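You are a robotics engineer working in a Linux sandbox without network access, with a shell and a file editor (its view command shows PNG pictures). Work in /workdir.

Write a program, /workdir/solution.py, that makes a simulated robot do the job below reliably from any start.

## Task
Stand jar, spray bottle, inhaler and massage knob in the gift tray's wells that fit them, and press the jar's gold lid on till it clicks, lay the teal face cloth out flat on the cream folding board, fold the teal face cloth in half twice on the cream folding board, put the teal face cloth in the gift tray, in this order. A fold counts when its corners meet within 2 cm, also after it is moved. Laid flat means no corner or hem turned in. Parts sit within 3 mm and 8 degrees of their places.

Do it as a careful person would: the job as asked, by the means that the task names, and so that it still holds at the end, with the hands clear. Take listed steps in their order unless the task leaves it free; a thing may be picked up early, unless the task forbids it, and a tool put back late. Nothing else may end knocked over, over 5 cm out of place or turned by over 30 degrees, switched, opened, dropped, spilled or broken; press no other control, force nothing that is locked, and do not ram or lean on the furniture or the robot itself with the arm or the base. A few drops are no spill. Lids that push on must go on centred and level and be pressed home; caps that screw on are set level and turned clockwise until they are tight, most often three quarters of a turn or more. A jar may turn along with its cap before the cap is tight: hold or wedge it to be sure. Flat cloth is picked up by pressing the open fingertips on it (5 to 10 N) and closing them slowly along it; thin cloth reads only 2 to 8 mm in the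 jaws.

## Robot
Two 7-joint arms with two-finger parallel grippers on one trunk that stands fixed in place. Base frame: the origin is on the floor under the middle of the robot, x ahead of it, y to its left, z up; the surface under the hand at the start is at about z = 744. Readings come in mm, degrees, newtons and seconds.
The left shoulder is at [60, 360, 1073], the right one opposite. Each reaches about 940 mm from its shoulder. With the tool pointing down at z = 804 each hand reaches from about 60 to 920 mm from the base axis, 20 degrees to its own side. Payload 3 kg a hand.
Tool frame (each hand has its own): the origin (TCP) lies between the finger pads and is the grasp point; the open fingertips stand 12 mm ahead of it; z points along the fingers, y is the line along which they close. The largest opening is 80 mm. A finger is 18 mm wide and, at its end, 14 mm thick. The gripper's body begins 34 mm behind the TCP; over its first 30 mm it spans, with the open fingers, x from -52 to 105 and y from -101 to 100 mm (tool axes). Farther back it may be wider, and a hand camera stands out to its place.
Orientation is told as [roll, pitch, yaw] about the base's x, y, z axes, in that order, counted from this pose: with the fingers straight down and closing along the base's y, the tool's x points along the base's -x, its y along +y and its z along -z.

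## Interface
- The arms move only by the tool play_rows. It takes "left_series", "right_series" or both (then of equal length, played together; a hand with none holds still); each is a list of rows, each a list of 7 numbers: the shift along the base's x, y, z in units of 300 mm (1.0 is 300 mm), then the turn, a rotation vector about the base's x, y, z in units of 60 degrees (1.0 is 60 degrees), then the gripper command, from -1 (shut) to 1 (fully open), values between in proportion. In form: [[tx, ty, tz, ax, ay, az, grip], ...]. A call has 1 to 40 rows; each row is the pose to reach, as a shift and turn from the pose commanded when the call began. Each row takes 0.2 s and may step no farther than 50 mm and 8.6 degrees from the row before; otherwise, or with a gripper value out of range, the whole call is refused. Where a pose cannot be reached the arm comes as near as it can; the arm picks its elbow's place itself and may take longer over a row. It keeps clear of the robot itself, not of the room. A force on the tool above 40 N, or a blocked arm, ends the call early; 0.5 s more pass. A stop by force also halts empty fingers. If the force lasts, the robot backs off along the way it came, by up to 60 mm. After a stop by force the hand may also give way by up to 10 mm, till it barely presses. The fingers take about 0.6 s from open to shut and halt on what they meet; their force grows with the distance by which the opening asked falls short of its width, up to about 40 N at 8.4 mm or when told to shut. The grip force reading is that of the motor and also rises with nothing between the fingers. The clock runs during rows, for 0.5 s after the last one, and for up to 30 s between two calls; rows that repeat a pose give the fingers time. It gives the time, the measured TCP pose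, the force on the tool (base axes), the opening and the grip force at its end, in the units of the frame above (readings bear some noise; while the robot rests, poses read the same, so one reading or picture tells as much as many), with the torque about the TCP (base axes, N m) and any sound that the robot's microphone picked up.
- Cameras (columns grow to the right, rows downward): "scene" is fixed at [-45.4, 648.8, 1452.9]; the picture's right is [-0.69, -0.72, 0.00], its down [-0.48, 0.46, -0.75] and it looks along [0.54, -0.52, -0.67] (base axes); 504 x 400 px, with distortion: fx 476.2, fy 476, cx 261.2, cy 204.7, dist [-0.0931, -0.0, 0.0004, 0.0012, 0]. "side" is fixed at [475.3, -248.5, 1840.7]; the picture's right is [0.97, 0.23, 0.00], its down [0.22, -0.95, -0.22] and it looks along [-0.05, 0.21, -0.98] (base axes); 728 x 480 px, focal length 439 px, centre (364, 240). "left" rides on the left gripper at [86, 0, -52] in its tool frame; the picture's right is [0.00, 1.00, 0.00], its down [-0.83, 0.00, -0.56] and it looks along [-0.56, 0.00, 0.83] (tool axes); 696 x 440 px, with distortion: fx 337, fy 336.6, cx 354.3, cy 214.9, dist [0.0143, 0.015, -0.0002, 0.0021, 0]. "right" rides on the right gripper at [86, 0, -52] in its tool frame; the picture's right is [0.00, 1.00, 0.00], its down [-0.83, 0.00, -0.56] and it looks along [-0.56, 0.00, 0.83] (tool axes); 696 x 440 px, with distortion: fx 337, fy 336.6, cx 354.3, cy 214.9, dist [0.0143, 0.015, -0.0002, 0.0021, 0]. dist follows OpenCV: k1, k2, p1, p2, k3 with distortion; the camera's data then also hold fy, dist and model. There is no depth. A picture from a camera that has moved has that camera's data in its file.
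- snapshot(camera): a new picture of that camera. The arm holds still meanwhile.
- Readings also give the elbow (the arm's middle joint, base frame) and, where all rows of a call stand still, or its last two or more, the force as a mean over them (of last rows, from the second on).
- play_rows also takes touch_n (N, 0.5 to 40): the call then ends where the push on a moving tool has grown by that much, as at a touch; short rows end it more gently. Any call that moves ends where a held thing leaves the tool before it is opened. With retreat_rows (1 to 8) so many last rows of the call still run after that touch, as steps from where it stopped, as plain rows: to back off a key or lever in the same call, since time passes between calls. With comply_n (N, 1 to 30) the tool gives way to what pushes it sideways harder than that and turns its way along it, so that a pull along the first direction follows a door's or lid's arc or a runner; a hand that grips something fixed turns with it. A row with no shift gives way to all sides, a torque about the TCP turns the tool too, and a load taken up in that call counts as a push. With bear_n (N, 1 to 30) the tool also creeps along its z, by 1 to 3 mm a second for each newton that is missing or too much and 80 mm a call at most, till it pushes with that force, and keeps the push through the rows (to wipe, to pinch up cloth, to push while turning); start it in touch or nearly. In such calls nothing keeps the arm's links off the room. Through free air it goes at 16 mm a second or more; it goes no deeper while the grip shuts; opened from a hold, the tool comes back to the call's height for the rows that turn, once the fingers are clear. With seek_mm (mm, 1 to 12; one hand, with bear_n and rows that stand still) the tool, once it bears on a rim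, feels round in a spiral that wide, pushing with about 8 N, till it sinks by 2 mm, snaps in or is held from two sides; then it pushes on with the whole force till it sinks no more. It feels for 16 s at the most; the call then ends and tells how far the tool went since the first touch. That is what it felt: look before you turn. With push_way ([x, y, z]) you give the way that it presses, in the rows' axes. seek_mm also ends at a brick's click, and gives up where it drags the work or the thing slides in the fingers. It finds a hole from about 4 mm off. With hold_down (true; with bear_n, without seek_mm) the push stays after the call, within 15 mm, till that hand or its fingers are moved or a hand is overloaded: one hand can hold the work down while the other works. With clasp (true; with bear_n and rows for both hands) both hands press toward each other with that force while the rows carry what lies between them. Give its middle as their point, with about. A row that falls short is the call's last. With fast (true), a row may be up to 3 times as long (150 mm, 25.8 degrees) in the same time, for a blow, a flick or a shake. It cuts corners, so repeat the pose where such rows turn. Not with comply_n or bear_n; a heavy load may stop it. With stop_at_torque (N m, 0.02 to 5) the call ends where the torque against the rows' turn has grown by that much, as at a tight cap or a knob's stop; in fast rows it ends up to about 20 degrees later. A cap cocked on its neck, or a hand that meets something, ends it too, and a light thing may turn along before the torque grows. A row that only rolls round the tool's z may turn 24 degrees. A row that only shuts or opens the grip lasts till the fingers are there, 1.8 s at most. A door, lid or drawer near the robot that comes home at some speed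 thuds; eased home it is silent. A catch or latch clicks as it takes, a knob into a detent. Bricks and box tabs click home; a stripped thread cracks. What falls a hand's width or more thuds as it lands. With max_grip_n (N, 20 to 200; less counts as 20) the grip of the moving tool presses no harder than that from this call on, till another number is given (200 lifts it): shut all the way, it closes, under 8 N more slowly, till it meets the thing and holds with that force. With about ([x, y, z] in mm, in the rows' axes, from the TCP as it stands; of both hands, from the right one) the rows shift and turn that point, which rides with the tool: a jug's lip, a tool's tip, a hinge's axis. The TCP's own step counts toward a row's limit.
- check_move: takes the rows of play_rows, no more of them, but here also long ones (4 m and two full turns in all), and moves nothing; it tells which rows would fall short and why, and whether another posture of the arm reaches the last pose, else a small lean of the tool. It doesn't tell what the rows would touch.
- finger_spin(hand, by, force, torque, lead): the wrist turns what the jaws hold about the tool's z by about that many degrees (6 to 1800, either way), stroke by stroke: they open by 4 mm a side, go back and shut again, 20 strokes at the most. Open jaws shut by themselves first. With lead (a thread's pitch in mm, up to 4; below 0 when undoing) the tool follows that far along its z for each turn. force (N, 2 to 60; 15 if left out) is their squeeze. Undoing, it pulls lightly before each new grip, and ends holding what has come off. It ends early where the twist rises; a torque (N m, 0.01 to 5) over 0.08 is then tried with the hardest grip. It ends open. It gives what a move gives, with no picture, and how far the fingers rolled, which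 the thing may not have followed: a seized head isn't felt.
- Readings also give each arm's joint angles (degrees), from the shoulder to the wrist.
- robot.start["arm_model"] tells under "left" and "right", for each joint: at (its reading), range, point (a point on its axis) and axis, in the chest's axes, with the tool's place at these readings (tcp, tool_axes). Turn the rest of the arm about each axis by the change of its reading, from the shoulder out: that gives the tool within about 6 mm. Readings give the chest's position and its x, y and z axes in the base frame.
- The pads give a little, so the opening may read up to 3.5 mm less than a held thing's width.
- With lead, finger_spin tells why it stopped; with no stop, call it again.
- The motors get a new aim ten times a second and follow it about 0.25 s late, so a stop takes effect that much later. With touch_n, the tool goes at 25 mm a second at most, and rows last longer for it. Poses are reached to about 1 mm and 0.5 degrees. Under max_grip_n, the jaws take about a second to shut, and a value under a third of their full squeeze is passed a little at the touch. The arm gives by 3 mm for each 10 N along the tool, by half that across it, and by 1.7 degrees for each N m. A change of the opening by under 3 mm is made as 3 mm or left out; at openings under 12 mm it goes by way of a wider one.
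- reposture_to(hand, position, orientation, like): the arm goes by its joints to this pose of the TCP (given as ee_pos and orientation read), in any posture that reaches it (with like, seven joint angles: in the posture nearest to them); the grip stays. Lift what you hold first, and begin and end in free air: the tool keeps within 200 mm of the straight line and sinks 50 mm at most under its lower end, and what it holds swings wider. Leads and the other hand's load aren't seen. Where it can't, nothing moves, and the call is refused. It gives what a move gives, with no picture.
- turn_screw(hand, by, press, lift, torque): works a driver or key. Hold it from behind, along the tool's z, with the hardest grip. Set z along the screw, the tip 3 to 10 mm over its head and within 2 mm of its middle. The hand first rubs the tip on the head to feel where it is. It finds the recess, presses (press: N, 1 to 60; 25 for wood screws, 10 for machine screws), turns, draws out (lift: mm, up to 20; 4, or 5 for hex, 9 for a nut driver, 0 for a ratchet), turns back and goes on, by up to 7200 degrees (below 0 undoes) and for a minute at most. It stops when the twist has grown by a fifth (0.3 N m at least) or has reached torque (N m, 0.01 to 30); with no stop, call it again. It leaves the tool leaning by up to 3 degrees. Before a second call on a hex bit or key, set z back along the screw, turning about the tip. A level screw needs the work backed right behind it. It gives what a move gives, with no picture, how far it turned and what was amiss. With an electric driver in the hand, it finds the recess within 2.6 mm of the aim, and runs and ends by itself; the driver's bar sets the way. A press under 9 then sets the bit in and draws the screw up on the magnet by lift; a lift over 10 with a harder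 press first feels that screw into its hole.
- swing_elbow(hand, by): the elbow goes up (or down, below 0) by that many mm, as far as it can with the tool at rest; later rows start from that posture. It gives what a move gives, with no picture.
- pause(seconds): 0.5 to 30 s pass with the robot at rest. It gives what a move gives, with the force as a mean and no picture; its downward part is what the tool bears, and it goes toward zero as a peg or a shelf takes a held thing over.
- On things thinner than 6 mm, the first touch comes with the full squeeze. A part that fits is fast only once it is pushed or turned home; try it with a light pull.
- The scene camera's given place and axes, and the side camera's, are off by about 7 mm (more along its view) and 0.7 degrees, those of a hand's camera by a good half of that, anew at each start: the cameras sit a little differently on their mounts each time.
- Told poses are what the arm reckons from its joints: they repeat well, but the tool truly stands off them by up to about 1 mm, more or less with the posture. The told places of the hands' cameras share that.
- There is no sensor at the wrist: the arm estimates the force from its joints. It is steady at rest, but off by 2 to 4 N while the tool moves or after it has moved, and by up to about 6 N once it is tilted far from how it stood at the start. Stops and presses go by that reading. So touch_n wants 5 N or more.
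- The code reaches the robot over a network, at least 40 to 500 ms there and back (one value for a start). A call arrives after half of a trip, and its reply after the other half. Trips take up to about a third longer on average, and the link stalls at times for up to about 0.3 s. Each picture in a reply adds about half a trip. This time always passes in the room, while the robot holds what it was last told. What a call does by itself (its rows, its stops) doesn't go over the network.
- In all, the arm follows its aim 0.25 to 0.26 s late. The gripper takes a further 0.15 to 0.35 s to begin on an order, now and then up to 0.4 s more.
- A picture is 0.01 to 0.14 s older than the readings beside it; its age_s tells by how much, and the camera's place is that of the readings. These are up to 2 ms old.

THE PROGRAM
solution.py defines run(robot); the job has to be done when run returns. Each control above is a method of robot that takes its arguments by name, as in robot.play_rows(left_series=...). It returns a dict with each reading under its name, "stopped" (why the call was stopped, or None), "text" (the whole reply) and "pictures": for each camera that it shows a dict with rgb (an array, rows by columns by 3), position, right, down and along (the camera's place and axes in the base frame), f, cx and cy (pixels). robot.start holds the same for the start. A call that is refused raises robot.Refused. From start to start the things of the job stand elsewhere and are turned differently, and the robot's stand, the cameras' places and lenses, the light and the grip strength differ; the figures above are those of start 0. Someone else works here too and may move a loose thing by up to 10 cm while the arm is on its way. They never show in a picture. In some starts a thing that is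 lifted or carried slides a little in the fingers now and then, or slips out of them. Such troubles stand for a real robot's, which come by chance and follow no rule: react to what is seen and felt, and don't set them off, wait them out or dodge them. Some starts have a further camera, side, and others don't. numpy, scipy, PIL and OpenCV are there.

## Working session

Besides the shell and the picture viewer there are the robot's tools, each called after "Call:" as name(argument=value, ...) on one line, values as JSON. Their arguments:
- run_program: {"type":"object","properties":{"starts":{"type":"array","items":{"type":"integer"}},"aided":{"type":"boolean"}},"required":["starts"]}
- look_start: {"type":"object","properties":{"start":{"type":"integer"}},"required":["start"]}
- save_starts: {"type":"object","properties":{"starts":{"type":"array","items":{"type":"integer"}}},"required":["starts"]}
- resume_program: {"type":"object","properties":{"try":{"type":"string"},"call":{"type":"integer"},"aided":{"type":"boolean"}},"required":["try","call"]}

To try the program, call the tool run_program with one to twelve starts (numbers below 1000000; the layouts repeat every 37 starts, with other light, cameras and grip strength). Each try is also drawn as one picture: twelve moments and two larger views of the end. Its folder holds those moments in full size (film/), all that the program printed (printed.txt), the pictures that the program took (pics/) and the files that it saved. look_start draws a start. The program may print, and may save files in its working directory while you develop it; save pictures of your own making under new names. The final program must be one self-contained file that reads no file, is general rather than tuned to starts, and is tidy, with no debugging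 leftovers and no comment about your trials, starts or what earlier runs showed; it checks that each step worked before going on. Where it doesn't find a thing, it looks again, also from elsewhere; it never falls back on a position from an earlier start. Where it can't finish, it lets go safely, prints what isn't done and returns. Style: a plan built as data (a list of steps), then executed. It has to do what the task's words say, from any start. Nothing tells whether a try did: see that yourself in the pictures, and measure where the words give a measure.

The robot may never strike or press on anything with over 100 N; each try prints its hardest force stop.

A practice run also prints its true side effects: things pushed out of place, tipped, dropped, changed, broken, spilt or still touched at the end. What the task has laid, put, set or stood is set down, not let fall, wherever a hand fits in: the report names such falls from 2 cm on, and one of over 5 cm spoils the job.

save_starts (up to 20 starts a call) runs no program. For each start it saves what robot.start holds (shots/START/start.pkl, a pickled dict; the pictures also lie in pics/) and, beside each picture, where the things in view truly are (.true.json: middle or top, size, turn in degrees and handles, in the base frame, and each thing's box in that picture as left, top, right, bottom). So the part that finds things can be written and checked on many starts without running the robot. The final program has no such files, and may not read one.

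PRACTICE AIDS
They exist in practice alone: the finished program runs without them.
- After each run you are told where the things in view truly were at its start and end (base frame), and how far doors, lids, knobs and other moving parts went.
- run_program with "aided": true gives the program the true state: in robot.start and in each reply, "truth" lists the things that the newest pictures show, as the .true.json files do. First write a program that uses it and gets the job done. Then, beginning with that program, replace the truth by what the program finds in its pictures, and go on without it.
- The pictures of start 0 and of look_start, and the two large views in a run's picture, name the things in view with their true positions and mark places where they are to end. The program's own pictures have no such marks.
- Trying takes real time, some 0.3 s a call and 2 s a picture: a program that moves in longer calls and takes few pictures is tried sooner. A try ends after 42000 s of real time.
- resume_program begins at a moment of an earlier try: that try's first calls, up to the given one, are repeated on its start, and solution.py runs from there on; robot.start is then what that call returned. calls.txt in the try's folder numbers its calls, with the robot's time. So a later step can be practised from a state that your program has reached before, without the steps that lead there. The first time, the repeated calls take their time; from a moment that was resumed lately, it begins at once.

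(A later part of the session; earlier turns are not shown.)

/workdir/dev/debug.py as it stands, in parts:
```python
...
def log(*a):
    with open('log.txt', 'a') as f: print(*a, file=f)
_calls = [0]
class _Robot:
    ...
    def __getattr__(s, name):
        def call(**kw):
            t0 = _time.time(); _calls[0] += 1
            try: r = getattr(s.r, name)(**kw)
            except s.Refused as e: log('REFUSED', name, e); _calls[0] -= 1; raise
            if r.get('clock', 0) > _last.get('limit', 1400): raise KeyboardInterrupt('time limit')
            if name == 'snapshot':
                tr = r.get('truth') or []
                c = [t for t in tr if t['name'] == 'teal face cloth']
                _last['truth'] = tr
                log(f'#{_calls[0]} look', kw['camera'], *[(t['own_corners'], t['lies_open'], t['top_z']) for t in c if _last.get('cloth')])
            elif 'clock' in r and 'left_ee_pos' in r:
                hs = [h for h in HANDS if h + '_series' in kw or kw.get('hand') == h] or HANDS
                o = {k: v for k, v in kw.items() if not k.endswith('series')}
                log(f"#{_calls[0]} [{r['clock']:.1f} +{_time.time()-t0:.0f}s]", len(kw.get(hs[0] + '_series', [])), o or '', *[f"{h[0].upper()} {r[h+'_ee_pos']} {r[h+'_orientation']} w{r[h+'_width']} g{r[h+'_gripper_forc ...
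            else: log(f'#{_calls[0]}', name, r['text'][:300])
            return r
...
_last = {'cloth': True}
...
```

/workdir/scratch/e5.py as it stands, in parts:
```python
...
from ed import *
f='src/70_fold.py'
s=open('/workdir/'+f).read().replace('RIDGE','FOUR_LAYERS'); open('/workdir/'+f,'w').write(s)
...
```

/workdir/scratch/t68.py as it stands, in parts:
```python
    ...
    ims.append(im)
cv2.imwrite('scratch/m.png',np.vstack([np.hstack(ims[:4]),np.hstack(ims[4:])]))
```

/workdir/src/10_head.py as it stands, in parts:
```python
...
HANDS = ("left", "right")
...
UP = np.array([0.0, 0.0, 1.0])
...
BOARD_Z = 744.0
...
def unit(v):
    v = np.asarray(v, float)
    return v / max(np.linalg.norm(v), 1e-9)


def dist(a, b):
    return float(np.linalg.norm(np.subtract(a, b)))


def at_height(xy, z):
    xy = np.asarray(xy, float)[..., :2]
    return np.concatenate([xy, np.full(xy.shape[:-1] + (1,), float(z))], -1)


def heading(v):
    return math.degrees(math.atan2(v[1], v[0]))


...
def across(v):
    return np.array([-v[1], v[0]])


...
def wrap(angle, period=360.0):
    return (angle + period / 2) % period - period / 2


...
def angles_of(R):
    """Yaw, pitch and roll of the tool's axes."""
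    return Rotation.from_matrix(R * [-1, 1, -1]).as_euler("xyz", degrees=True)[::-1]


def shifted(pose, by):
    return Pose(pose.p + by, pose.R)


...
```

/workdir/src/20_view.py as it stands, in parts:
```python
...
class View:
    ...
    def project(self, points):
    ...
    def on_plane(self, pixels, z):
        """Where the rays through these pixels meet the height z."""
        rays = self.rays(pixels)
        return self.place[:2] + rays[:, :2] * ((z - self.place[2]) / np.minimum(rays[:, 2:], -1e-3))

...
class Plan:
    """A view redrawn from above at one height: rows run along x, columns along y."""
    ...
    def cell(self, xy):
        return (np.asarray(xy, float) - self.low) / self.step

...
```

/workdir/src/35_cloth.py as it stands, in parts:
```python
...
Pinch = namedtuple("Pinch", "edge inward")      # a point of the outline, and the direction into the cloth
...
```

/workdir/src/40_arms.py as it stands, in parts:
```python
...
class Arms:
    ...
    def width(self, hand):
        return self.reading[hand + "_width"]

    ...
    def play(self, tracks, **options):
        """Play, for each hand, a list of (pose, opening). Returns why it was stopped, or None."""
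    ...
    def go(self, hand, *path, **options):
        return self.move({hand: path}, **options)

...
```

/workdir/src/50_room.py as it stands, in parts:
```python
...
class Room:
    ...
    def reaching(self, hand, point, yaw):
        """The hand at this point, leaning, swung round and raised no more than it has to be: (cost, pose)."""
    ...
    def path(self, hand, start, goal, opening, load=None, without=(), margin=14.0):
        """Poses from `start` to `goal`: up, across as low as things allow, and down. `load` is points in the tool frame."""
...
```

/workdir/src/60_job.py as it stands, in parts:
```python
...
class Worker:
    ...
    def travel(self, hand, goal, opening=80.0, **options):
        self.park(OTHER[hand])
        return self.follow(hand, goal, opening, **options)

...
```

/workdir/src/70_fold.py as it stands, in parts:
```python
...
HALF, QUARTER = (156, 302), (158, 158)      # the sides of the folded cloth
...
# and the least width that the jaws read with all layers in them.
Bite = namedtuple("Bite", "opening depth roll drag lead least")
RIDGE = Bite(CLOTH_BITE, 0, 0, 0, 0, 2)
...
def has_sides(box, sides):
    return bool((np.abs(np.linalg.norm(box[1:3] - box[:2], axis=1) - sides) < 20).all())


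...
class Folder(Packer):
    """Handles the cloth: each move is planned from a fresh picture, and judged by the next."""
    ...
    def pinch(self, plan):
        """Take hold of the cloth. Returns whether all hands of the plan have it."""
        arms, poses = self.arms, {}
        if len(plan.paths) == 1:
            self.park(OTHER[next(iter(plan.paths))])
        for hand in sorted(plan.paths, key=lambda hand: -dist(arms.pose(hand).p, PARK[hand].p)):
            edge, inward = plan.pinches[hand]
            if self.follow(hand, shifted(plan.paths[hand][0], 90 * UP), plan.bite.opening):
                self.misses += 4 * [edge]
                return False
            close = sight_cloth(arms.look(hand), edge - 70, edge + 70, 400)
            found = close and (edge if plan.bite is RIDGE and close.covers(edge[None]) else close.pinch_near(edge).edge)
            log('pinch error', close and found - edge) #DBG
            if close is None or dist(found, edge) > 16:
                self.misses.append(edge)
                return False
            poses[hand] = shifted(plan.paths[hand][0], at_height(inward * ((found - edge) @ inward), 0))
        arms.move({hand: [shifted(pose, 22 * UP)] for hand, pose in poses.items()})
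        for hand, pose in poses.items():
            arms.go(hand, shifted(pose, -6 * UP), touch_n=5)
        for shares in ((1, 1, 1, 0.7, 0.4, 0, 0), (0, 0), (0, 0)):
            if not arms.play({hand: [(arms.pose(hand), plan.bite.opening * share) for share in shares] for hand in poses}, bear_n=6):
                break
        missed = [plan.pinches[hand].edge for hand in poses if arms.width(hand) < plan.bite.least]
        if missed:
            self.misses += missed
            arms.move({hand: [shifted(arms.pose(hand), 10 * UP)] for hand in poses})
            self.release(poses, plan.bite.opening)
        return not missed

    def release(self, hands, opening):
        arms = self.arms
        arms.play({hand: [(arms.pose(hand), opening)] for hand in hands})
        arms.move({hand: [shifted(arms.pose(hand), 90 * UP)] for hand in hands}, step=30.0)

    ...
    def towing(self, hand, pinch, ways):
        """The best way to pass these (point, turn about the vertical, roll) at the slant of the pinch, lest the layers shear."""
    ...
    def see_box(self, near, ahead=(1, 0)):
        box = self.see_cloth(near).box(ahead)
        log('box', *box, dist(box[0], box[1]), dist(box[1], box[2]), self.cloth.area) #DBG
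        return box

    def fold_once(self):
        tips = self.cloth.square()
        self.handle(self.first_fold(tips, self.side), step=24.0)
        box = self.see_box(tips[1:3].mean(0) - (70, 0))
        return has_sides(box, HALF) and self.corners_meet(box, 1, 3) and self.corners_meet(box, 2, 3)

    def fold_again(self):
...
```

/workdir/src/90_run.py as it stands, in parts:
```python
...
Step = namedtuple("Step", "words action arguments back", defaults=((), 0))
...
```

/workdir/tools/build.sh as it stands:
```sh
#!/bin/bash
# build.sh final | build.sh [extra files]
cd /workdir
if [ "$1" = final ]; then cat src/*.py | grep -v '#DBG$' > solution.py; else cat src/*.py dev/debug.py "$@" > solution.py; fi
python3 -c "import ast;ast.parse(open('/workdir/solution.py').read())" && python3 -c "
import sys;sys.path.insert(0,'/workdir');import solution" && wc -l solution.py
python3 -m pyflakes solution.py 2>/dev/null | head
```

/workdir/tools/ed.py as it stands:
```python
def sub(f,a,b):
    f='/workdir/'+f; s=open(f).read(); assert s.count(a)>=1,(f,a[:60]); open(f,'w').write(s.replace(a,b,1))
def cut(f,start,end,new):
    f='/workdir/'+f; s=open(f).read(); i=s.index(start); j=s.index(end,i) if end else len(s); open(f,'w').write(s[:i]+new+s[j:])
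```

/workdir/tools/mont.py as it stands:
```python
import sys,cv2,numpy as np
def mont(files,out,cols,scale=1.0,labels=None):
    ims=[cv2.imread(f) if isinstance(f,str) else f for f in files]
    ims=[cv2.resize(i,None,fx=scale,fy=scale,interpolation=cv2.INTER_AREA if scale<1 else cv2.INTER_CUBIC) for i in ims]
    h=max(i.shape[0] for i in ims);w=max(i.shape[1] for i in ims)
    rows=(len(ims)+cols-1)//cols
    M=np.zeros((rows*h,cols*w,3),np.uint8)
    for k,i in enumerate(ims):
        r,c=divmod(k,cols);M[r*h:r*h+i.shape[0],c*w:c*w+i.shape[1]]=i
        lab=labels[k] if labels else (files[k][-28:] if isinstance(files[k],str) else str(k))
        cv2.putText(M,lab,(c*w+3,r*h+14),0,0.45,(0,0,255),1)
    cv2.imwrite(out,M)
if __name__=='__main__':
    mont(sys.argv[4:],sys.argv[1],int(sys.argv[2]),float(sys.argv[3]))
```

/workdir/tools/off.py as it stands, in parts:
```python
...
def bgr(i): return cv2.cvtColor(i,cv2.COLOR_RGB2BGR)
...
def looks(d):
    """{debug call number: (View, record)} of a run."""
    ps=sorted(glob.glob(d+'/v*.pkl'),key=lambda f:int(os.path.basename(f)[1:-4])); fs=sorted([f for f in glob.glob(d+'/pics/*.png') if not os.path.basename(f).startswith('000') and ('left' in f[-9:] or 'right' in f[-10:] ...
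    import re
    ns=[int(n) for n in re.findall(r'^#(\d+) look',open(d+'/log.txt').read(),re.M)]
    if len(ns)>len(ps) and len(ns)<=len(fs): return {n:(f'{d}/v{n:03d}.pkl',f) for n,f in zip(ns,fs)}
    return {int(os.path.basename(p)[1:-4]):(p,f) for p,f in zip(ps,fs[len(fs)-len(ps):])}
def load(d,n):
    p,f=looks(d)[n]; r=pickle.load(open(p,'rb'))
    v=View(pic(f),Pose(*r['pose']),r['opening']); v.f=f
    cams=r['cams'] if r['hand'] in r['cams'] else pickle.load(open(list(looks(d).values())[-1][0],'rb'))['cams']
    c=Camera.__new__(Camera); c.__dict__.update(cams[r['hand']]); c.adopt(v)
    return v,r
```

```bash
cd /workdir; cat > scratch/t73.py <<'E'
import sys; sys.path.insert(0,'tools')
from off import *
ims=[]
for a in sys.argv[1:]:
    d,n0=a.split(':'); d='runs/'+d; n0=int(n0); L=looks(d)
    ns=[n for n in sorted(L) if n>n0][:3]
    for n in ns[::2]:
        v,r=load(d,n); t={t['name']:t for t in r['truth']}['teal face cloth']; C=np.array(t['own_corners']); c=np.array(t['centre'][:2])
        P=Plan(v,c-125,c+125,760,step=0.8); im=cv2.remap(bgr(v.rgb),*[v.project(at_height(P.grid,760)).astype(np.float32)[...,k] for k in (0,1)],cv2.INTER_CUBIC)
        im=np.clip(im.astype(float)*1.3,0,255).astype(np.uint8)
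        for q,col in zip(C[np.argsort(C[:,2])],((0,0,255),(0,200,255),(255,0,255),(255,255,255))):
            p=P.cell(v.on_plane(v.project(q),760)[0]); cv2.circle(im,(int(p[1]),int(p[0])),2,col,-1)
        im=np.ascontiguousarray(im[::-1,::-1]); cv2.putText(im,f'{d[9:]} {n}',(4,14),0,0.5,(0,0,0)); ims.append(cv2.resize(im,(312,312)))
while len(ims)%4: ims.append(ims[0]*0)
cv2.imwrite('scratch/m.png',np.vstack([np.hstack(ims[i:i+4]) for i in range(0,len(ims),4)]))
E
python scratch/t73.py 041_start53:239 041_start59:304 041_start40:253 041_start48:239 041_start21:291 041_start28:270; sed -n '/^#23[0-9] /,/^#25[0-3] /p' runs/041_start53/log.txt | sed -n '/^#235 /,/^#250 /p' | cut -c1-200 | head -30
```

```text
#235 [552.9 +10s] 11  L [589.2, 316.2, 856.0] [12.0, 0.0, 4.1] w55.9 g0.0 F[0.2, -2.6, 0.6] J[17, 19, -10, 129, -15, 36, 24] 
#236 look left ([[653.0, 450.0, 752.0], [648.0, 455.0, 758.0], [644.0, 443.0, 770.0], [653.0, 446.0, 747.0]], 0.26, 774.0)
pinch error [0.5 3.6]
#237 [554.8 +3s] 3  L [588.9, 319.5, 787.2] [11.8, -0.2, 4.6] w55.9 g0.1 F[0.2, -1.0, -0.1] J[17, 28, -10, 128, -15, 27, 25] 
#238 [556.9 +32s] 2 {'touch_n': 5} L [588.8, 319.5, 764.7] [11.8, -0.1, 4.1] w55.9 g0.2 F[1.4, 0.7, 3.8] J[17, 32, -10, 127, -15, 25, 26] stopped in row 2 (left hand): the force on the tool changed by
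#239 [560.3 +68s] 7 {'bear_n': 6} L [589.5, 319.9, 767.0] [12.0, -0.3, 4.1] w12.7 g33.9 F[1.5, 0.7, 7.2] J[17, 31, -11, 127, -15, 25, 26] 
< pinch True
#240 [564.9 +81s] 19  L [555.0, 267.4, 919.5] [11.9, 0.4, -3.3] w11.5 g29.8 F[1.3, -1.9, -0.6] J[20, 7, -6, 134, -16, 42, 22] 
#241 [566.8 +26s] 5  L [557.8, 267.7, 921.6] [12.3, 0.1, -3.5] w11.5 g30.7 F[0.7, -1.4, 0.2] J[20, 7, -6, 134, -17, 43, 22] 
#242 [570.8 +61s] 16  L [538.8, -29.1, 780.3] [-0.1, 0.0, -3.6] w11.3 g29.6 F[0.2, -0.2, -1.4] J[32, 38, 7, 111, -8, 32, 41] 
> release ['left'] 56.00
#243 [572.4 +21s] 1  L [539.1, -28.5, 780.7] [-0.4, -0.2, -3.5] w56.2 g0.0 F[1.4, -0.5, -0.6] J[32, 38, 7, 111, -8, 31, 41] 
#244 [574.2 +21s] 5  L [538.5, -28.6, 870.3] [-0.4, -0.2, -3.5] w56.2 g0.0 F[2.8, -0.3, -0.7] J[31, 27, 8, 113, -6, 40, 39] 
< release None
< handle True
> see_tray
#245 [575.7 +3s] 3  L [538.7, -28.2, 938.9] [-0.4, -0.2, -3.4] w56.2 g0.0 F[0.1, -0.4, -0.3] J[30, 20, 9, 112, -4, 48, 38] 
#246 [577.3 +3s] 4  L [602.3, 1.8, 975.0] [0.2, 2.0, 0.0] w79.9 g0.1 F[-0.2, -1.4, -0.6] J[26, 24, 8, 100, -2, 58, 35] 
#247 look left ([[617.0, 65.0, 753.0], [616.0, 68.0, 760.0], [619.0, 52.0, 769.0], [623.0, 76.0, 748.0]], 0.26, 778.0)
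> note_tray View
tray by things [573.9   5.9 -93.5] [ 0.5 -0.2 -0.2  0.5 -0.3  0.2 -0.1 -0.5]
< note_tray True
< see_tray View
> see_cloth [541.    7.9]
#248 [580.3 +6s] 7  L [561.4, 7.0, 1114.5] [-0.1, 22.2, -0.3] w79.9 g0.1 F[0.7, -0.1, 0.5] J[24, 24, 10, 78, 8, 97, 33] 
#249 look left ([[617.0, 65.0, 753.0], [616.0, 68.0, 760.0], [619.0, 52.0, 769.0], [623.0, 76.0, 748.0]], 0.26, 778.0)
< see_cloth Cloth(area 0.26 whole True )
box [459.3 -62.6] [610.6 -79.9] [628.4  75.3] [477.   92.6] 152.3167140082524 156.1927116039699 23076.0
inside True [82.5 81.6]
> corners_meet [[459.3 -62.6]
```

View /workdir/scratch/m.png

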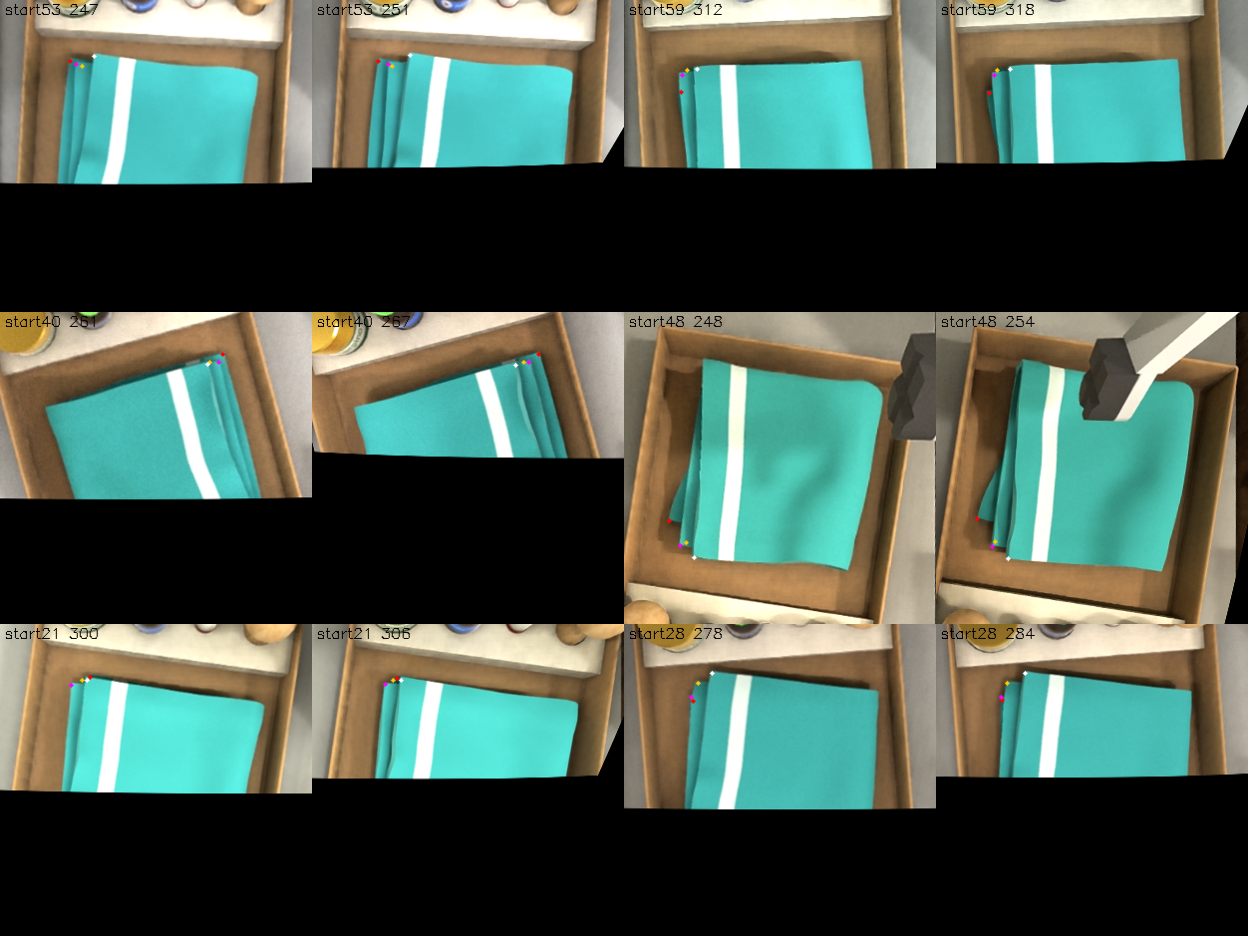

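```bash
cd /workdir/runs; for a in 21:291 44:322 52:464 63:501 64:393 28:270 64:228 40:398 40:253 48:239 48:425 53:239 53:523 59:304; do s=${a%:*}; n=${a#*:}; echo "== $a $(grep -B4 "^#$n " 041_start$s/log.txt | grep 'pinch error')"; grep -E "^#($((n-1))|$n|$((n+1))|$((n+3))) " 041_start$s/log.txt | sed -E 's/ J\[.*//; s/\[[0-9.]+ \+[0-9]+s\] //; s/\{.*\} //' | tr '\n' '|' | cut -c1-330; echo; done
```

```text
== 21:291 pinch error [0.5 2. ]
#290 2 L [580.3, 232.7, 764.9] [11.9, -0.1, -0.1] w56.0 g0.1 F[-0.5, 1.6, 2.6]|#291 7 L [581.1, 233.0, 766.8] [11.8, -0.1, 0.0] w13.1 g27.7 F[-0.6, 2.5, 7.9]|#292 20  L [574.7, 157.2, 918.4] [11.9, 0.2, -8.5] w12.5 g26.1 F[-1.2, 1.3, 0.1]|#294 15  L [531.8, -134.2, 779.8] [0.5, -0.2, -8.7] w12.2 g25.4 F[-0.3, 2.0, 1.7]|

== 44:322 pinch error [0.5 2. ]
#321 2 R [691.4, 155.2, 769.1] [12.4, -11.8, -2.0] w55.8 g0.3 F[-3.1, -0.8, 7.0]|#322 7 R [691.1, 155.1, 771.0] [12.7, -11.8, -2.1] w12.6 g27.5 F[-3.6, 1.0, 6.3]|#323 22  R [759.0, 32.8, 919.7] [12.0, -12.0, -15.3] w12.0 g26.5 F[-2.0, -0.2, 0.4]|#325 15  R [693.4, -252.9, 779.9] [0.3, -12.0, -12.9] w11.7 g25.7 F[-2.0, 2.0, 2.1]|

== 52:464 pinch error [0.5 3.5]
#463 2 R [623.2, 151.4, 768.7] [12.3, -0.1, -1.7] w56.1 g0.2 F[1.1, -0.5, 0.2]|#464 7 R [623.9, 151.8, 768.3] [12.4, -0.5, -1.7] w13.3 g32.5 F[1.1, 0.5, 6.6]|#465 22  R [697.3, 25.9, 916.5] [11.4, 0.3, -9.4] w12.6 g30.6 F[0.1, -0.3, -1.4]|#467 15  R [649.5, -258.6, 790.0] [-5.0, -0.1, -9.9] w11.9 g28.6 F[1.3, -0.6, -2.8]|

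== 63:501 pinch error [ 0.5 -2.5]
#500 7 L [747.3, 259.2, 765.0] [-12.4, 0.0, 2.6] w21.1 g3.0 F[-0.4, 0.3, 4.1]|#501 2 L [748.0, 258.9, 765.9] [-12.7, -0.1, 2.5] w13.9 g24.6 F[1.0, 0.8, 6.3]|#502 32  L [637.8, -174.1, 918.8] [-11.9, 0.2, 1.8] w13.0 g22.1 F[0.0, 0.2, 0.7]|#504 11  L [633.4, -10.2, 779.8] [-0.2, -0.3, 1.6] w12.7 g21.7 F[-0.1, 0.0, -0.2]|

== 64:393 pinch error [0.5 5. ]
#392 2 L [623.7, 298.7, 765.4] [12.1, 0.1, -2.1] w56.0 g0.0 F[0.9, -0.8, 1.4]|#393 7 L [625.4, 299.1, 765.9] [12.2, -0.3, -1.8] w11.7 g39.7 F[0.0, 0.8, 6.1]|#394 20  L [533.2, 244.4, 919.3] [12.0, 0.3, 6.4] w11.3 g38.3 F[0.4, -0.1, 0.8]|#396 15  L [567.6, -49.9, 780.0] [0.1, -0.2, 6.4] w11.1 g37.0 F[-0.3, -0.9, -0.2]|

== 28:270 pinch error [-1.   3.7]
#269 2 R [683.3, 63.5, 764.7] [12.0, 0.0, 1.9] w55.9 g0.0 F[-1.0, -0.7, 2.1]|#270 7 R [683.8, 65.4, 766.6] [12.1, -0.2, 1.7] w14.8 g21.6 F[-1.1, 0.2, 6.8]|#271 23  R [544.9, -35.8, 917.7] [11.9, 0.1, 3.2] w13.7 g17.8 F[0.1, -1.5, 0.5]|#273 15  R [562.5, -328.1, 779.8] [0.0, 0.0, 3.5] w12.9 g17.9 F[-0.3, 1.3, 0.4]|

== 64:228 pinch error [0.5 2. ]
#227 2 L [623.7, 325.1, 765.4] [12.0, -0.1, -2.6] w56.0 g0.5 F[-0.5, -0.8, 0.9]|#228 7 L [624.5, 326.0, 765.7] [12.3, -0.2, -2.7] w12.3 g38.4 F[0.7, 2.1, 7.7]|#229 21  L [532.5, 243.2, 919.0] [11.9, 0.2, 6.4] w11.9 g36.9 F[0.6, 0.0, 0.4]|#231 15  L [568.0, -48.9, 780.4] [0.4, 0.1, 6.8] w11.6 g36.0 F[0.3, -1.1, -0.1]|

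== 40:398 pinch error [ 0.5 -1. ]
#397 2 R [721.1, 87.4, 767.6] [-13.0, -21.6, 5.2] w56.1 g0.3 F[0.2, 1.3, 1.6]|#398 7 R [723.1, 86.1, 768.4] [-12.6, -21.6, 4.8] w13.9 g23.6 F[-0.3, 0.8, 8.4]|#399 33  R [629.9, -382.0, 918.5] [-13.3, -21.4, 20.0] w12.6 g20.8 F[-1.5, 0.4, 1.7]|#401 11  R [588.2, -224.5, 780.0] [0.0, -22.2, 15.2] w12.6 g20.9 F[-0.2, 0.4, 1.5]|

== 40:253 pinch error [ 0.5 -2.5]
#252 2 R [735.8, 86.8, 767.6] [-13.0, -21.6, 4.6] w56.1 g0.1 F[0.2, 0.6, 3.7]|#253 7 R [737.4, 86.1, 768.2] [-13.2, -21.5, 4.7] w12.6 g21.6 F[-0.6, -0.2, 7.3]|#254 33  R [646.3, -378.2, 918.4] [-12.6, -21.5, 19.7] w11.6 g19.5 F[-0.5, 0.8, 2.2]|#256 11  R [605.4, -218.8, 780.1] [-0.3, -21.9, 15.1] w11.6 g19.1 F[-0.2, -0.2, 2.8]|

== 48:239 pinch error [ 0.5 -2.4]
#238 2 R [767.8, 30.9, 767.3] [-12.4, -11.9, 7.8] w56.0 g0.5 F[-1.1, -0.6, 1.8]|#239 7 R [769.9, 30.1, 767.0] [-12.7, -11.9, 8.2] w13.4 g45.1 F[-1.3, -0.8, 7.9]|#240 33  R [773.4, -114.3, 954.8] [-12.1, -11.9, 163.9] w11.8 g37.8 F[0.1, 0.5, -0.7]|#242 5  R [774.7, -120.0, 921.9] [-12.0, -11.7, 174.0] w11.8 g37.5 F[-0.2, 0.5, 0.1

== 48:425 pinch error [ 0.5 -4. ]
#424 7 R [763.4, 31.5, 767.6] [-12.2, -11.8, 4.3] w20.7 g3.6 F[-1.2, -0.4, 3.4]|#425 2 R [764.5, 31.5, 768.4] [-12.5, -11.8, 4.5] w10.9 g43.1 F[-0.9, -1.6, 7.0]|#426 34  R [772.4, -113.9, 954.3] [-12.1, -11.9, 164.1] w10.1 g39.8 F[-0.1, 0.8, 0.2]|#428 5  R [774.5, -119.9, 921.8] [-12.0, -11.4, 173.8] w10.1 g39.5 F[-0.3, 0.1, -0.

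== 53:239 pinch error [0.5 3.6]
#238 2 L [588.8, 319.5, 764.7] [11.8, -0.1, 4.1] w55.9 g0.2 F[1.4, 0.7, 3.8]|#239 7 L [589.5, 319.9, 767.0] [12.0, -0.3, 4.1] w12.7 g33.9 F[1.5, 0.7, 7.2]|#240 19  L [555.0, 267.4, 919.5] [11.9, 0.4, -3.3] w11.5 g29.8 F[1.3, -1.9, -0.6]|#242 16  L [538.8, -29.1, 780.3] [-0.1, 0.0, -3.6] w11.3 g29.6 F[0.2, -0.2, -1.4]|

== 53:523 pinch error [0.5 2. ]
#522 2 L [579.7, 320.1, 765.0] [11.9, -0.1, -0.1] w56.2 g0.3 F[1.0, -2.1, 2.6]|#523 7 L [579.5, 319.9, 767.2] [12.1, 0.0, 0.1] w12.0 g30.8 F[-0.1, -0.1, 7.7]|#524 19  L [556.0, 267.5, 920.3] [11.9, 0.2, -3.4] w11.3 g28.6 F[0.6, -1.8, -0.2]|#526 15  L [538.7, -28.0, 779.8] [0.2, -0.6, -3.5] w11.3 g29.1 F[0.4, 0.3, 0.6]|

== 59:304 pinch error [0.5 6.4]
#303 2 R [712.7, 118.2, 766.8] [12.0, -11.8, -2.4] w55.8 g0.2 F[2.4, -1.3, 0.4]|#304 7 R [714.0, 120.2, 765.8] [12.5, -12.1, -2.5] w14.8 g33.0 F[1.4, 0.8, 6.2]|#305 21  R [649.4, 22.7, 916.8] [11.9, -11.5, 0.1] w14.4 g32.5 F[0.7, 0.2, -0.3]|#307 15  R [662.6, -271.3, 780.0] [0.4, -12.3, 2.7] w14.4 g33.0 F[0.7, 0.3, -0.7]|
```

```bash
cd /workdir; cat dev/cycle.py | head -60; cat src/35_cloth.py
```

```text
# stow experiments: lift the folded cloth and lay it down again on the board
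_last.update(limit=800)
# inset, laying roll, roll at release (None: stays), height, opening at release
_SETS = [(28, 12, -10, 42, 70), (50, 10, -10, 42, 70), (75, 8, -10, 42, 70), (50, 10, None, 56, 80)]
_k = [None]
def _true():
    c = [t for t in _last['truth'] if t['name'] == 'teal face cloth']
    if not c: return 99, 99
    c = np.array(c[0]['own_corners']); return max(dist(a[:2], b[:2]) for a, b in itertools.combinations(c, 2)), c[:, 2].min() - 744
def _cycles(self):
    if _k[0] is None: _k[0] = int(abs(self.arms.robot.start['left_ee_pos'][0] * 10))
    home = None; arms = self.arms
    for n in range(5):
        k = _k[0]; inset, laying, last, height, opening = _SETS[k % len(_SETS)]
        bite = FOUR_LAYERS._replace(laying=laying, lead=44)
        box = self.cloth.box((1, 0)); side = self.side
        sp, z = _true()
        if not has_sides(box, QUARTER) or sp > 25 or z > 14: return False
        _k[0] += 1
        if home is None: home = box.mean(0)
        ahead = unit(box[1] - box[0]); tip, aside = box[1 + (side > 0)], side * across(ahead)
        pinch = Pinch(tip - inset * ahead, -aside); offset = box.mean(0) - pinch.edge - bite.lead * pinch.inward
        change = -heading(ahead); back = spin(change) @ offset
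        ways = [(at_height(box.mean(0) + share * offset, BOARD_Z + up), 0) for share, up in ((-0.6, 100), (0.6, 265))]
        ways += [(at_height(home + share * back, TRAY_FLOOR_Z + up), change)
                 for share, up in ((1.3, 265), (1.3, 215), (0.9, 165), (0, 110), (-0.8, 66), (-1, height))]
        plan = min((self.handling({hand: pinch}, {hand: ways}, bite) for hand in HANDS), key=first)
        if plan.cost == math.inf: continue
        (hand, path), = plan.paths.items()
        log('> stow'); log('SET', k % len(_SETS), n)
        log(f'> handle H({plan.cost:.0f},{hand[0]}{pinch.edge}{heading(pinch.inward):.0f}')
        if self.pinch(plan):
            log('SHOT closed', _calls[0] + 1); View(arms.robot.snapshot(camera=hand)["pictures"][hand], arms.pose(hand), 0)
            arms.go(hand, *path[1:5], step=24.0); arms.play({hand: [(path[4], 0.0)] * 5}); arms.go(hand, *path[5:], step=24.0)
            if last is not None:
                arms.go(hand, Pose(path[-1].p, turn(at_height(across(spin(change) @ pinch.inward), 0), bite.roll + laying - last) @ path[-1].R))
            log('> release')
            log('SHOT held', _calls[0] + 1); arms.robot.snapshot(camera=hand)
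            arms.play({hand: [(arms.pose(hand), opening)]})
            log('SHOT open', _calls[0] + 1); arms.robot.snapshot(camera=hand)
            arms.go(hand, shifted(arms.pose(hand), 90 * UP), step=30.0)
            log('RELEASED')
        self.misses.clear()
        box = self.see_box(home); log('landed', spin(-change) @ (box.mean(0) - home) @ np.array([aside, ahead]).T)
        self.corners_meet(box, 1 + (side > 0))
        log('< stow cycle')
    return False
def _fold2(self):
    Folder.fold_again(self); return has_sides(self.cloth.box((1, 0)), QUARTER)
PLAN = PLAN[:1] + PLAN[8:10] + [Step('fold2', _fold2, back=2), Step('cycles', _cycles, back=3)]
MOST_SETBACKS = 50


# ---------------------------------------------------------------- the cloth

CLOTH_SIDE = 296.0
CLOTH_Z = 748.0
STRIPE = (18.0, 30.0)       # from the striped hem
CORNER_INSET = 14.0         # a pinch lies this far along the hem from its corner

Pinch = namedtuple("Pinch", "edge inward")      # a point of the outline, and the direction into the cloth


class Corner(namedtuple("Corner", "tip hems")):
    """A free corner, with the directions of its striped hem and of its plain one."""

    def pinch(self, hem):
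        return Pinch(self.tip + CORNER_INSET * self.hems[hem], self.hems[1 - hem])


def corner_parts(hems, step):
    """The patches round a corner with these hems, as weights: two of teal, one of the stripe, two beside the cloth."""
    half = round(48 / step)
    offsets = np.stack(np.meshgrid(*[np.arange(-half, half + 1) * step] * 2, indexing="ij"), -1)
    along, inward = np.moveaxis(offsets @ hems.T, -1, 0)
    near = (along > 3) & (along < 24)
    parts = (near & (inward > 3) & (inward < STRIPE[0] - 3), near & (inward > STRIPE[1] + 3) & (inward < STRIPE[1] + 9),
             near & (inward > STRIPE[0] + 3) & (inward < STRIPE[1] - 3),
             (along > -8) & (along < -2.5) & (inward > -6) & (inward < 32),
             (inward > -8) & (inward < -2.5) & (along > -6) & (along < 24))
    return [np.float32(part / part.sum()) for part in parts]


class Cloth:
    """The cloth as a picture shows it from above."""

    def __init__(self, plan, teal, shape):
        self.plan, self.teal, self.shape = plan, teal, shape
        contour = max(cv2.findContours(shape.astype(np.uint8), cv2.RETR_EXTERNAL, cv2.CHAIN_APPROX_NONE)[0], key=len)
        self.outline = ndimage.gaussian_filter1d(plan.place(contour[:, 0, ::-1]), 1.5, axis=0, mode="wrap")
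        self.area = shape.sum() * plan.step ** 2
        self.middle = plan.grid[shape].mean(0)
        self.whole = not (ndimage.binary_dilation(shape, iterations=4) & ~plan.seen).any()

    def corners(self):
        """The corners that lie free, known by their right angle and the end of a stripe."""
        rows, columns = (slice(max(c.min() - 35, 0), c.max() + 35) for c in np.nonzero(self.shape))
        shapes = [np.array([direction(a), side * across(direction(a))]) for a in range(0, 360, 6) for side in (-1, 1)]
        beside = self.plan.seen & ~self.shape
        maps = [np.float32(m[rows, columns]) for m in (self.teal, self.teal, self.shape & ~self.teal, beside, beside)]
        scores = np.array([np.prod([cv2.filter2D(m, -1, part, borderType=cv2.BORDER_CONSTANT)
                                    for m, part in zip(maps, corner_parts(hems, self.plan.step))], 0) for hems in shapes])
        found = []
        for _ in range(6):
            best, row, column = np.unravel_index(scores.argmax(), scores.shape)
            if scores[best, row, column] < 0.85:
                break
            top, left = max(row - 12, 0), max(column - 12, 0)
            window = scores[:, top:row + 13, left:column + 13]
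            alike, down, right = np.nonzero(window > scores[best, row, column] - 0.04)
            tip = self.plan.place([rows.start + top + down.mean(), columns.start + left + right.mean()])
            found.append(Corner(tip, np.array([unit(hem) for hem in np.mean([shapes[k] for k in alike], 0)])))
            window[:] = 0
        return found

    def covers(self, points):
        return self.plan.read(self.shape.astype(np.float32), points) > 0.5

    def pinch_near(self, xy):
        """The pinch at the point of the outline that is nearest to xy."""
        edge = self.outline[np.linalg.norm(self.outline - xy, axis=1).argmin()]
        around = edge + 25 * ring(36)
        return Pinch(edge, unit((around[self.covers(around)] - edge).sum(0)))

    def bulges(self):
        """Pinches where the outline juts out, the sharpest first."""
        filled = self.covers(self.outline[:, None] + 30 * ring(36)).mean(1) - np.linalg.norm(self.outline - self.middle, axis=1) / 1500
        peaks = np.nonzero(filled == ndimage.minimum_filter1d(filled, 45, mode="wrap"))[0]
        return [self.pinch_near(self.outline[k]) for k in sorted(peaks, key=lambda k: filled[k])]

    def ends(self):
        """Pinches at the two points of the outline that lie farthest apart."""
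        points = self.outline[::3]
        lengths = np.linalg.norm(points[:, None] - points, axis=-1)
        return [self.pinch_near(points[k]) for k in np.unravel_index(lengths.argmax(), lengths.shape)]

    def hem_run(self, corner, hem):
        """How far one of a corner's hems runs on in the open, about straight."""
        for length in range(30, 140, 5):
            point = corner.tip + length * corner.hems[hem]
            pinch = self.pinch_near(point)
            if dist(pinch.edge, point) > 3 + 0.1 * length or pinch.inward @ corner.hems[1 - hem] < 0.85:
                break
        return length

    def box(self, ahead):
        """The corners of the smallest rectangle round the cloth: near right, far right, far left, near left."""
        points = cv2.boxPoints(cv2.minAreaRect(self.outline.astype(np.float32))).astype(float)
        along = max((unit(b - a) for a, b in zip(points, np.roll(points, 1, 0))), key=lambda side: side @ ahead)
        return np.array([max(points, key=lambda p: p @ (x * along + y * across(along))) for x, y in ((-1, -1), (1, -1), (1, 1), (-1, 1))])

    def square(self):
        """The tips of the four corners, ordered as those of the box, if the cloth lies flat; else None."""
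        if len(self.corners) != 4:
            return None
        tips = np.array([min((corner.tip for corner in self.corners), key=lambda tip: dist(tip, p)) for p in self.box((1, 0))])
        sides = np.linalg.norm(tips - np.roll(tips, 1, 0), axis=1)
        diagonals = np.linalg.norm(tips[:2] - tips[2:], axis=1) / math.sqrt(2)
        inside = tips + 12 * np.array([unit(tips.mean(0) - tip) for tip in tips])
        filled = self.covers(np.linspace(inside, np.roll(inside, 1, 0), 40)).all()
        return tips if filled and min(*sides, *diagonals) > CLOTH_SIDE - 16 else None

    def blocks(self):
        """Columns as high as the cloth may be heaped."""
        depth = ndimage.distance_transform_edt(self.shape)[::20, ::20] * self.plan.step
        highest = 80 if self.area < 0.4 * CLOTH_SIDE ** 2 else 40
        return [Block(*xy, 0, 0, 0, 20, TABLE_Z + min(25 + 1.3 * d, highest), True)
                for xy, d in zip(self.plan.grid[::20, ::20][depth > 6], depth[depth > 6])]


def sight_cloth(view, low, high, least=2500):
    """The largest patch of the cloth that the view shows between these bounds, or None."""
    plan = Plan(view, low, high, CLOTH_Z, 1.5)
    teal = ndimage.binary_opening((likeness(plan.colour, *TEAL) > 0.3) & plan.seen, iterations=1)
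    labels, count = ndimage.label(ndimage.binary_fill_holes(cv2.morphologyEx(teal.astype(np.uint8), cv2.MORPH_CLOSE, disc(8))))
    areas = np.bincount(labels.ravel(), minlength=2)[1:] * plan.step ** 2
    return Cloth(plan, teal, labels == areas.argmax() + 1) if areas.max() > least else None


def corner_spread(view, box, corner, z):
    """How far apart the layers' tips lie at this corner of a folded cloth's box; infinite if they don't lie orderly.

    The outline shows the tips that stick out, and the end of the stripe that of the top layer.
    """
    tip = box[corner]
    outward = np.array([unit(tip - box[corner - 1]), unit(tip - box[(corner + 1) % 4])])
    plan = Plan(view, tip - 150, tip + 150, z, 0.75)
    near = (np.abs((tip - plan.grid) @ outward.T - 45) < 60).all(-1)
    teal = ndimage.binary_opening((likeness(plan.colour, *TEAL) > 0.3) & plan.seen, iterations=2)
    if (teal & near).sum() < 4000:
        return math.inf
    level = plan.colour[..., 2]
    pale = (cv2.morphologyEx(teal.astype(np.uint8), cv2.MORPH_CLOSE, disc(13)) > 0) & (level > np.median(level[teal]) + 0.3)
    even = ndimage.gaussian_gradient_magnitude(level, 1.0) < 0.022
    labels, count = ndimage.label(ndimage.binary_opening(pale & even & near & ~teal, iterations=2))
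    if not count:
        return math.inf
    stripe = plan.grid[labels == np.bincount(labels.ravel())[1:].argmax() + 1]
    along = np.linalg.svd(stripe - stripe.mean(0), full_matrices=False)[2][0]
    along, aside = sorted((way * np.sign(way @ outward.sum(0)) for way in (along, across(along))), key=lambda way: -abs(way @ along))
    reach = stripe @ along
    tips = [stripe[reach > reach.max() - 8].mean(0) + 3.5 * along + (np.mean(STRIPE) + 3) * aside]
    points = plan.grid[teal & near] - 2 * outward.sum(0)
    tips += [points[(points @ (direction(angle) @ outward)).argmax()] for angle in (25, 65)]
    log('tips', np.ptp(reach), *tips) #DBG
    return max(dist(a, b) for a, b in itertools.combinations(tips, 2))
```

```bash
cd /workdir; cat > scratch/e2.py <<'E'
import sys; sys.path.insert(0,'tools')
from ed import *
sub('src/70_fold.py','''Bite = namedtuple("Bite", "opening depth roll drag lead least")''','''Bite = namedtuple("Bite", "opening depth roll drag lead least follow", defaults=(0,))''')
sub('src/70_fold.py','''        for shares in ((1, 1, 1, 0.7, 0.4, 0, 0), (0, 0), (0, 0)):
            if not arms.play({hand: [(arms.pose(hand), plan.bite.opening * share) for share in shares] for hand in poses}, bear_n=6):
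                break
''','''        if plan.bite.follow:
            openings = [plan.bite.opening] * 3 + list(np.linspace(plan.bite.opening, 12, 11)[1:]) + [0, 0, 0]
            shifts = [0] * 4 + list(np.linspace(0, plan.bite.follow, 11)[1:]) + [plan.bite.follow] * 2
            stop = arms.play({hand: [(shifted(arms.pose(hand), at_height(shift * plan.pinches[hand].inward, 0)), opening)
                                     for shift, opening in zip(shifts, openings)] for hand in poses}, bear_n=6)
        for shares in ((1, 1, 1, 0.7, 0.4, 0, 0), (0, 0), (0, 0))[bool(plan.bite.follow):]:
            if plan.bite.follow and not stop:
                break
            if not arms.play({hand: [(arms.pose(hand), plan.bite.opening * share) for share in shares] for hand in poses}, bear_n=6):
                break
''')
E
python scratch/e2.py
cat > dev/cycle.py <<'E'

# stow experiments: tow the folded cloth and lay it down again on the board; stroke the top layer
_last.update(limit=760)
_SETS = [Bite(56.0, 24, 12, 0, 43, 10.2, 21.5), Bite(44.0, 18, 14, 0, 33, 10.2, 15.5), Bite(56.0, 24, 12, 0, 43, 10.2, 21.5), Bite(56.0, 24, 12, 0, 43, 10.2, 0)]
_k = [None]
def _corners():
    c = [t for t in _last['truth'] if t['name'] == 'teal face cloth']
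    return np.array(c[0]['own_corners']) if c else np.zeros((4, 3))
def _spread(c): return max(dist(a[:2], b[:2]) for a, b in itertools.combinations(c, 2))
def _frame(box, side): return np.array([side * across(unit(box[1] - box[0])), unit(box[1] - box[0])])
def _cycles(self):
    global FOUR_LAYERS
    if _k[0] is None: _k[0] = int(abs(self.arms.robot.start['left_ee_pos'][0] * 10))
    home = None; arms = self.arms; side = self.side; order = np.argsort(_corners()[:, 2]); keep = FOUR_LAYERS
    box = self.cloth.box((1, 0))
    def rel(c, box): return ((c[order, :2] - c[order[0], :2]) @ _frame(box, side).T)[1:].T.round().astype(int).tolist()
    for n in range(6):
        c0 = _corners()
        if not has_sides(box, QUARTER) or _spread(c0) > 36 or c0[:, 2].min() > 756: break
        k = _k[0] % len(_SETS); _k[0] += 1; FOUR_LAYERS = bite = _SETS[k]
        if home is None: home = box.mean(0)
        spine = (box[:2] if side > 0 else box[2:]).mean(0); inward = unit(box.mean(0) - spine)
        end = dist(spine, box.mean(0)) - bite.lead; way = np.array([0.0, -side]); change = wrap(heading(way) - heading(-inward)); plans = []
        for run_up, hand in itertools.product((190, 130), HANDS):
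            ways = [(at_height(spine + along * inward, BOARD_Z + height), 0, 0) for along, height in ((45 + bite.follow, 100), (70 + bite.follow, 215))]
            ways += [(at_height(home + along * way, BOARD_Z + height), change, roll) for along, height, roll in (
                (-run_up, 215, 0), (-run_up, 178, 0), (-0.62 * run_up, 122, 0), (-0.33 * run_up, 85, 4), (end - 24, 62, 12), (end, 36, 12))]
            plan = self.towing(hand, Pinch(spine, inward), ways); plans.append(plan._replace(cost=plan.cost + 190 - run_up))
        plan = min(plans, key=first)
        if plan.cost == math.inf: break
        (hand, path), = plan.paths.items(); before = rel(c0, box)
        if self.pinch(plan):
            arms.robot.snapshot(camera=hand); c1 = _corners(); w = arms.width(hand); shot = _calls[0]
            moved = ((c1 - c0)[order, :2] @ _frame(box, side).T).T.round().astype(int).tolist()
            arms.go(hand, *path[1:5], step=24.0); arms.play({hand: [(path[4], 0.0)] * 5}); arms.go(hand, *path[5:], step=24.0)
            self.release([hand], bite.opening)
        else: moved = w = shot = None
        self.misses.clear()
        box = self.see_box(home); c2 = _corners()
        log('TOW', k, n, hand[0], angles_of(path[0].R).round(), 'w', w, 'shot', shot, 'pinch', moved, 'before', before, 'after', rel(c2, box), 'T', round(_spread(c0)), round(_spread(c2)),
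            'landed', ((box.mean(0) - home) @ _frame(box, side).T).round())
        if not has_sides(box, QUARTER): break
        for force in (3, 7)[::1 if _k[0] % 3 else -1]:
            d = (c2[order[0]] - c2[order[3]])[:2]
            if np.linalg.norm(d) < 11: break
            point = at_height(c2[order[3], :2] - 38 * _frame(box, side).sum(0), BOARD_Z + 40)
            cost, pose, hand = min(((*self.room.reaching(h, point, 0), h) for h in HANDS), key=first)
            self.travel(hand, shifted(pose, 30 * UP), 0.0); arms.go(hand, pose); arms.go(hand, shifted(pose, -30 * UP), touch_n=5)
            here = arms.pose(hand)
            arms.play({hand: [(shifted(here, at_height(d * s, 0)), 0.0) for s in (0, 0, 0, *np.linspace(0, 1, 8), 1)]}, bear_n=force)
            F = arms.reading[hand + '_ft_force']
            arms.go(hand, shifted(arms.pose(hand), 50 * UP), step=20.0)
            b0 = box; box = self.see_box(home); c3 = _corners()
            log('STROKE', force, 'z', here.p[2].round(), F, 'd', (d @ _frame(b0, side).T).round(), 'moved', ((c3 - c2)[order, :2] @ _frame(b0, side).T).T.round().astype(int).tolist(), 'after', rel(c3, box), 'T', round(_spread(c2)), round(_spread(c3)), '#', _calls[0])
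            c2 = c3
    FOUR_LAYERS = keep
    return False
def _fold1(self):
    Folder.fold_once(self); return has_sides(self.cloth.box((1, 0)), HALF)
def _fold2(self):
    Folder.fold_again(self); return has_sides(self.cloth.box((1, 0)), QUARTER)
PLAN = PLAN[:1] + PLAN[8:9] + [Step('fold1', _fold1, back=1), Step('fold2', _fold2, back=2), Step('cycles', _cycles, back=3)]
MOST_SETBACKS = 50
E
tools/build.sh dev/cycle.py; cat scratch/t50.py | head -20; grep -c . runs/030_start24/log.txt; grep "side effects" -r runs/030_start*/printed.txt | head -3
```

```text
2375 solution.py
import sys; sys.path.insert(0,'/workdir/tools')
from off import *
class Dummy: start={}
def folder(n):
    f=Folder(Dummy()); f.room=room_of(n); f.placed=set(THINGS); f.room.stances={t:upright(f.place_of(t)) for t in THINGS}; return f
if __name__=='__main__':
  for n in range(37):
    f=folder(n); m=f.flat_middle(); h=148
    out=[]
    for dx in (0,-15,12):
        box=m+(dx,0)+np.array([(0,-h),(h-10,-h),(h-10,h),(0,h)])
        ends=box[1:3]+45*unit(box[0]-box[1]); s=''
        for hand,(edge,target) in itertools.product(HANDS,(ends,ends[::-1])):
            plan=f.turn_over({hand:Pinch(edge,unit(target-edge))},{hand:target},TWO_LAYERS,36)
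            s+=f'{plan.cost:4.0f}'
        for edge,target in (ends,ends[::-1]):
            half=box+np.where(((box-box.mean(0))@(target-edge)<0)[:,None],(target-edge)/2,0)
            s+=f' s{f.stowing(half,unit(target-edge)).cost:4.0f}'
        out.append(s)
    print(n,f.room.board,(f.room.tray.middle-f.room.board).round(),round(f.room.tray.yaw),' | '.join(out),flush=True)
605
```

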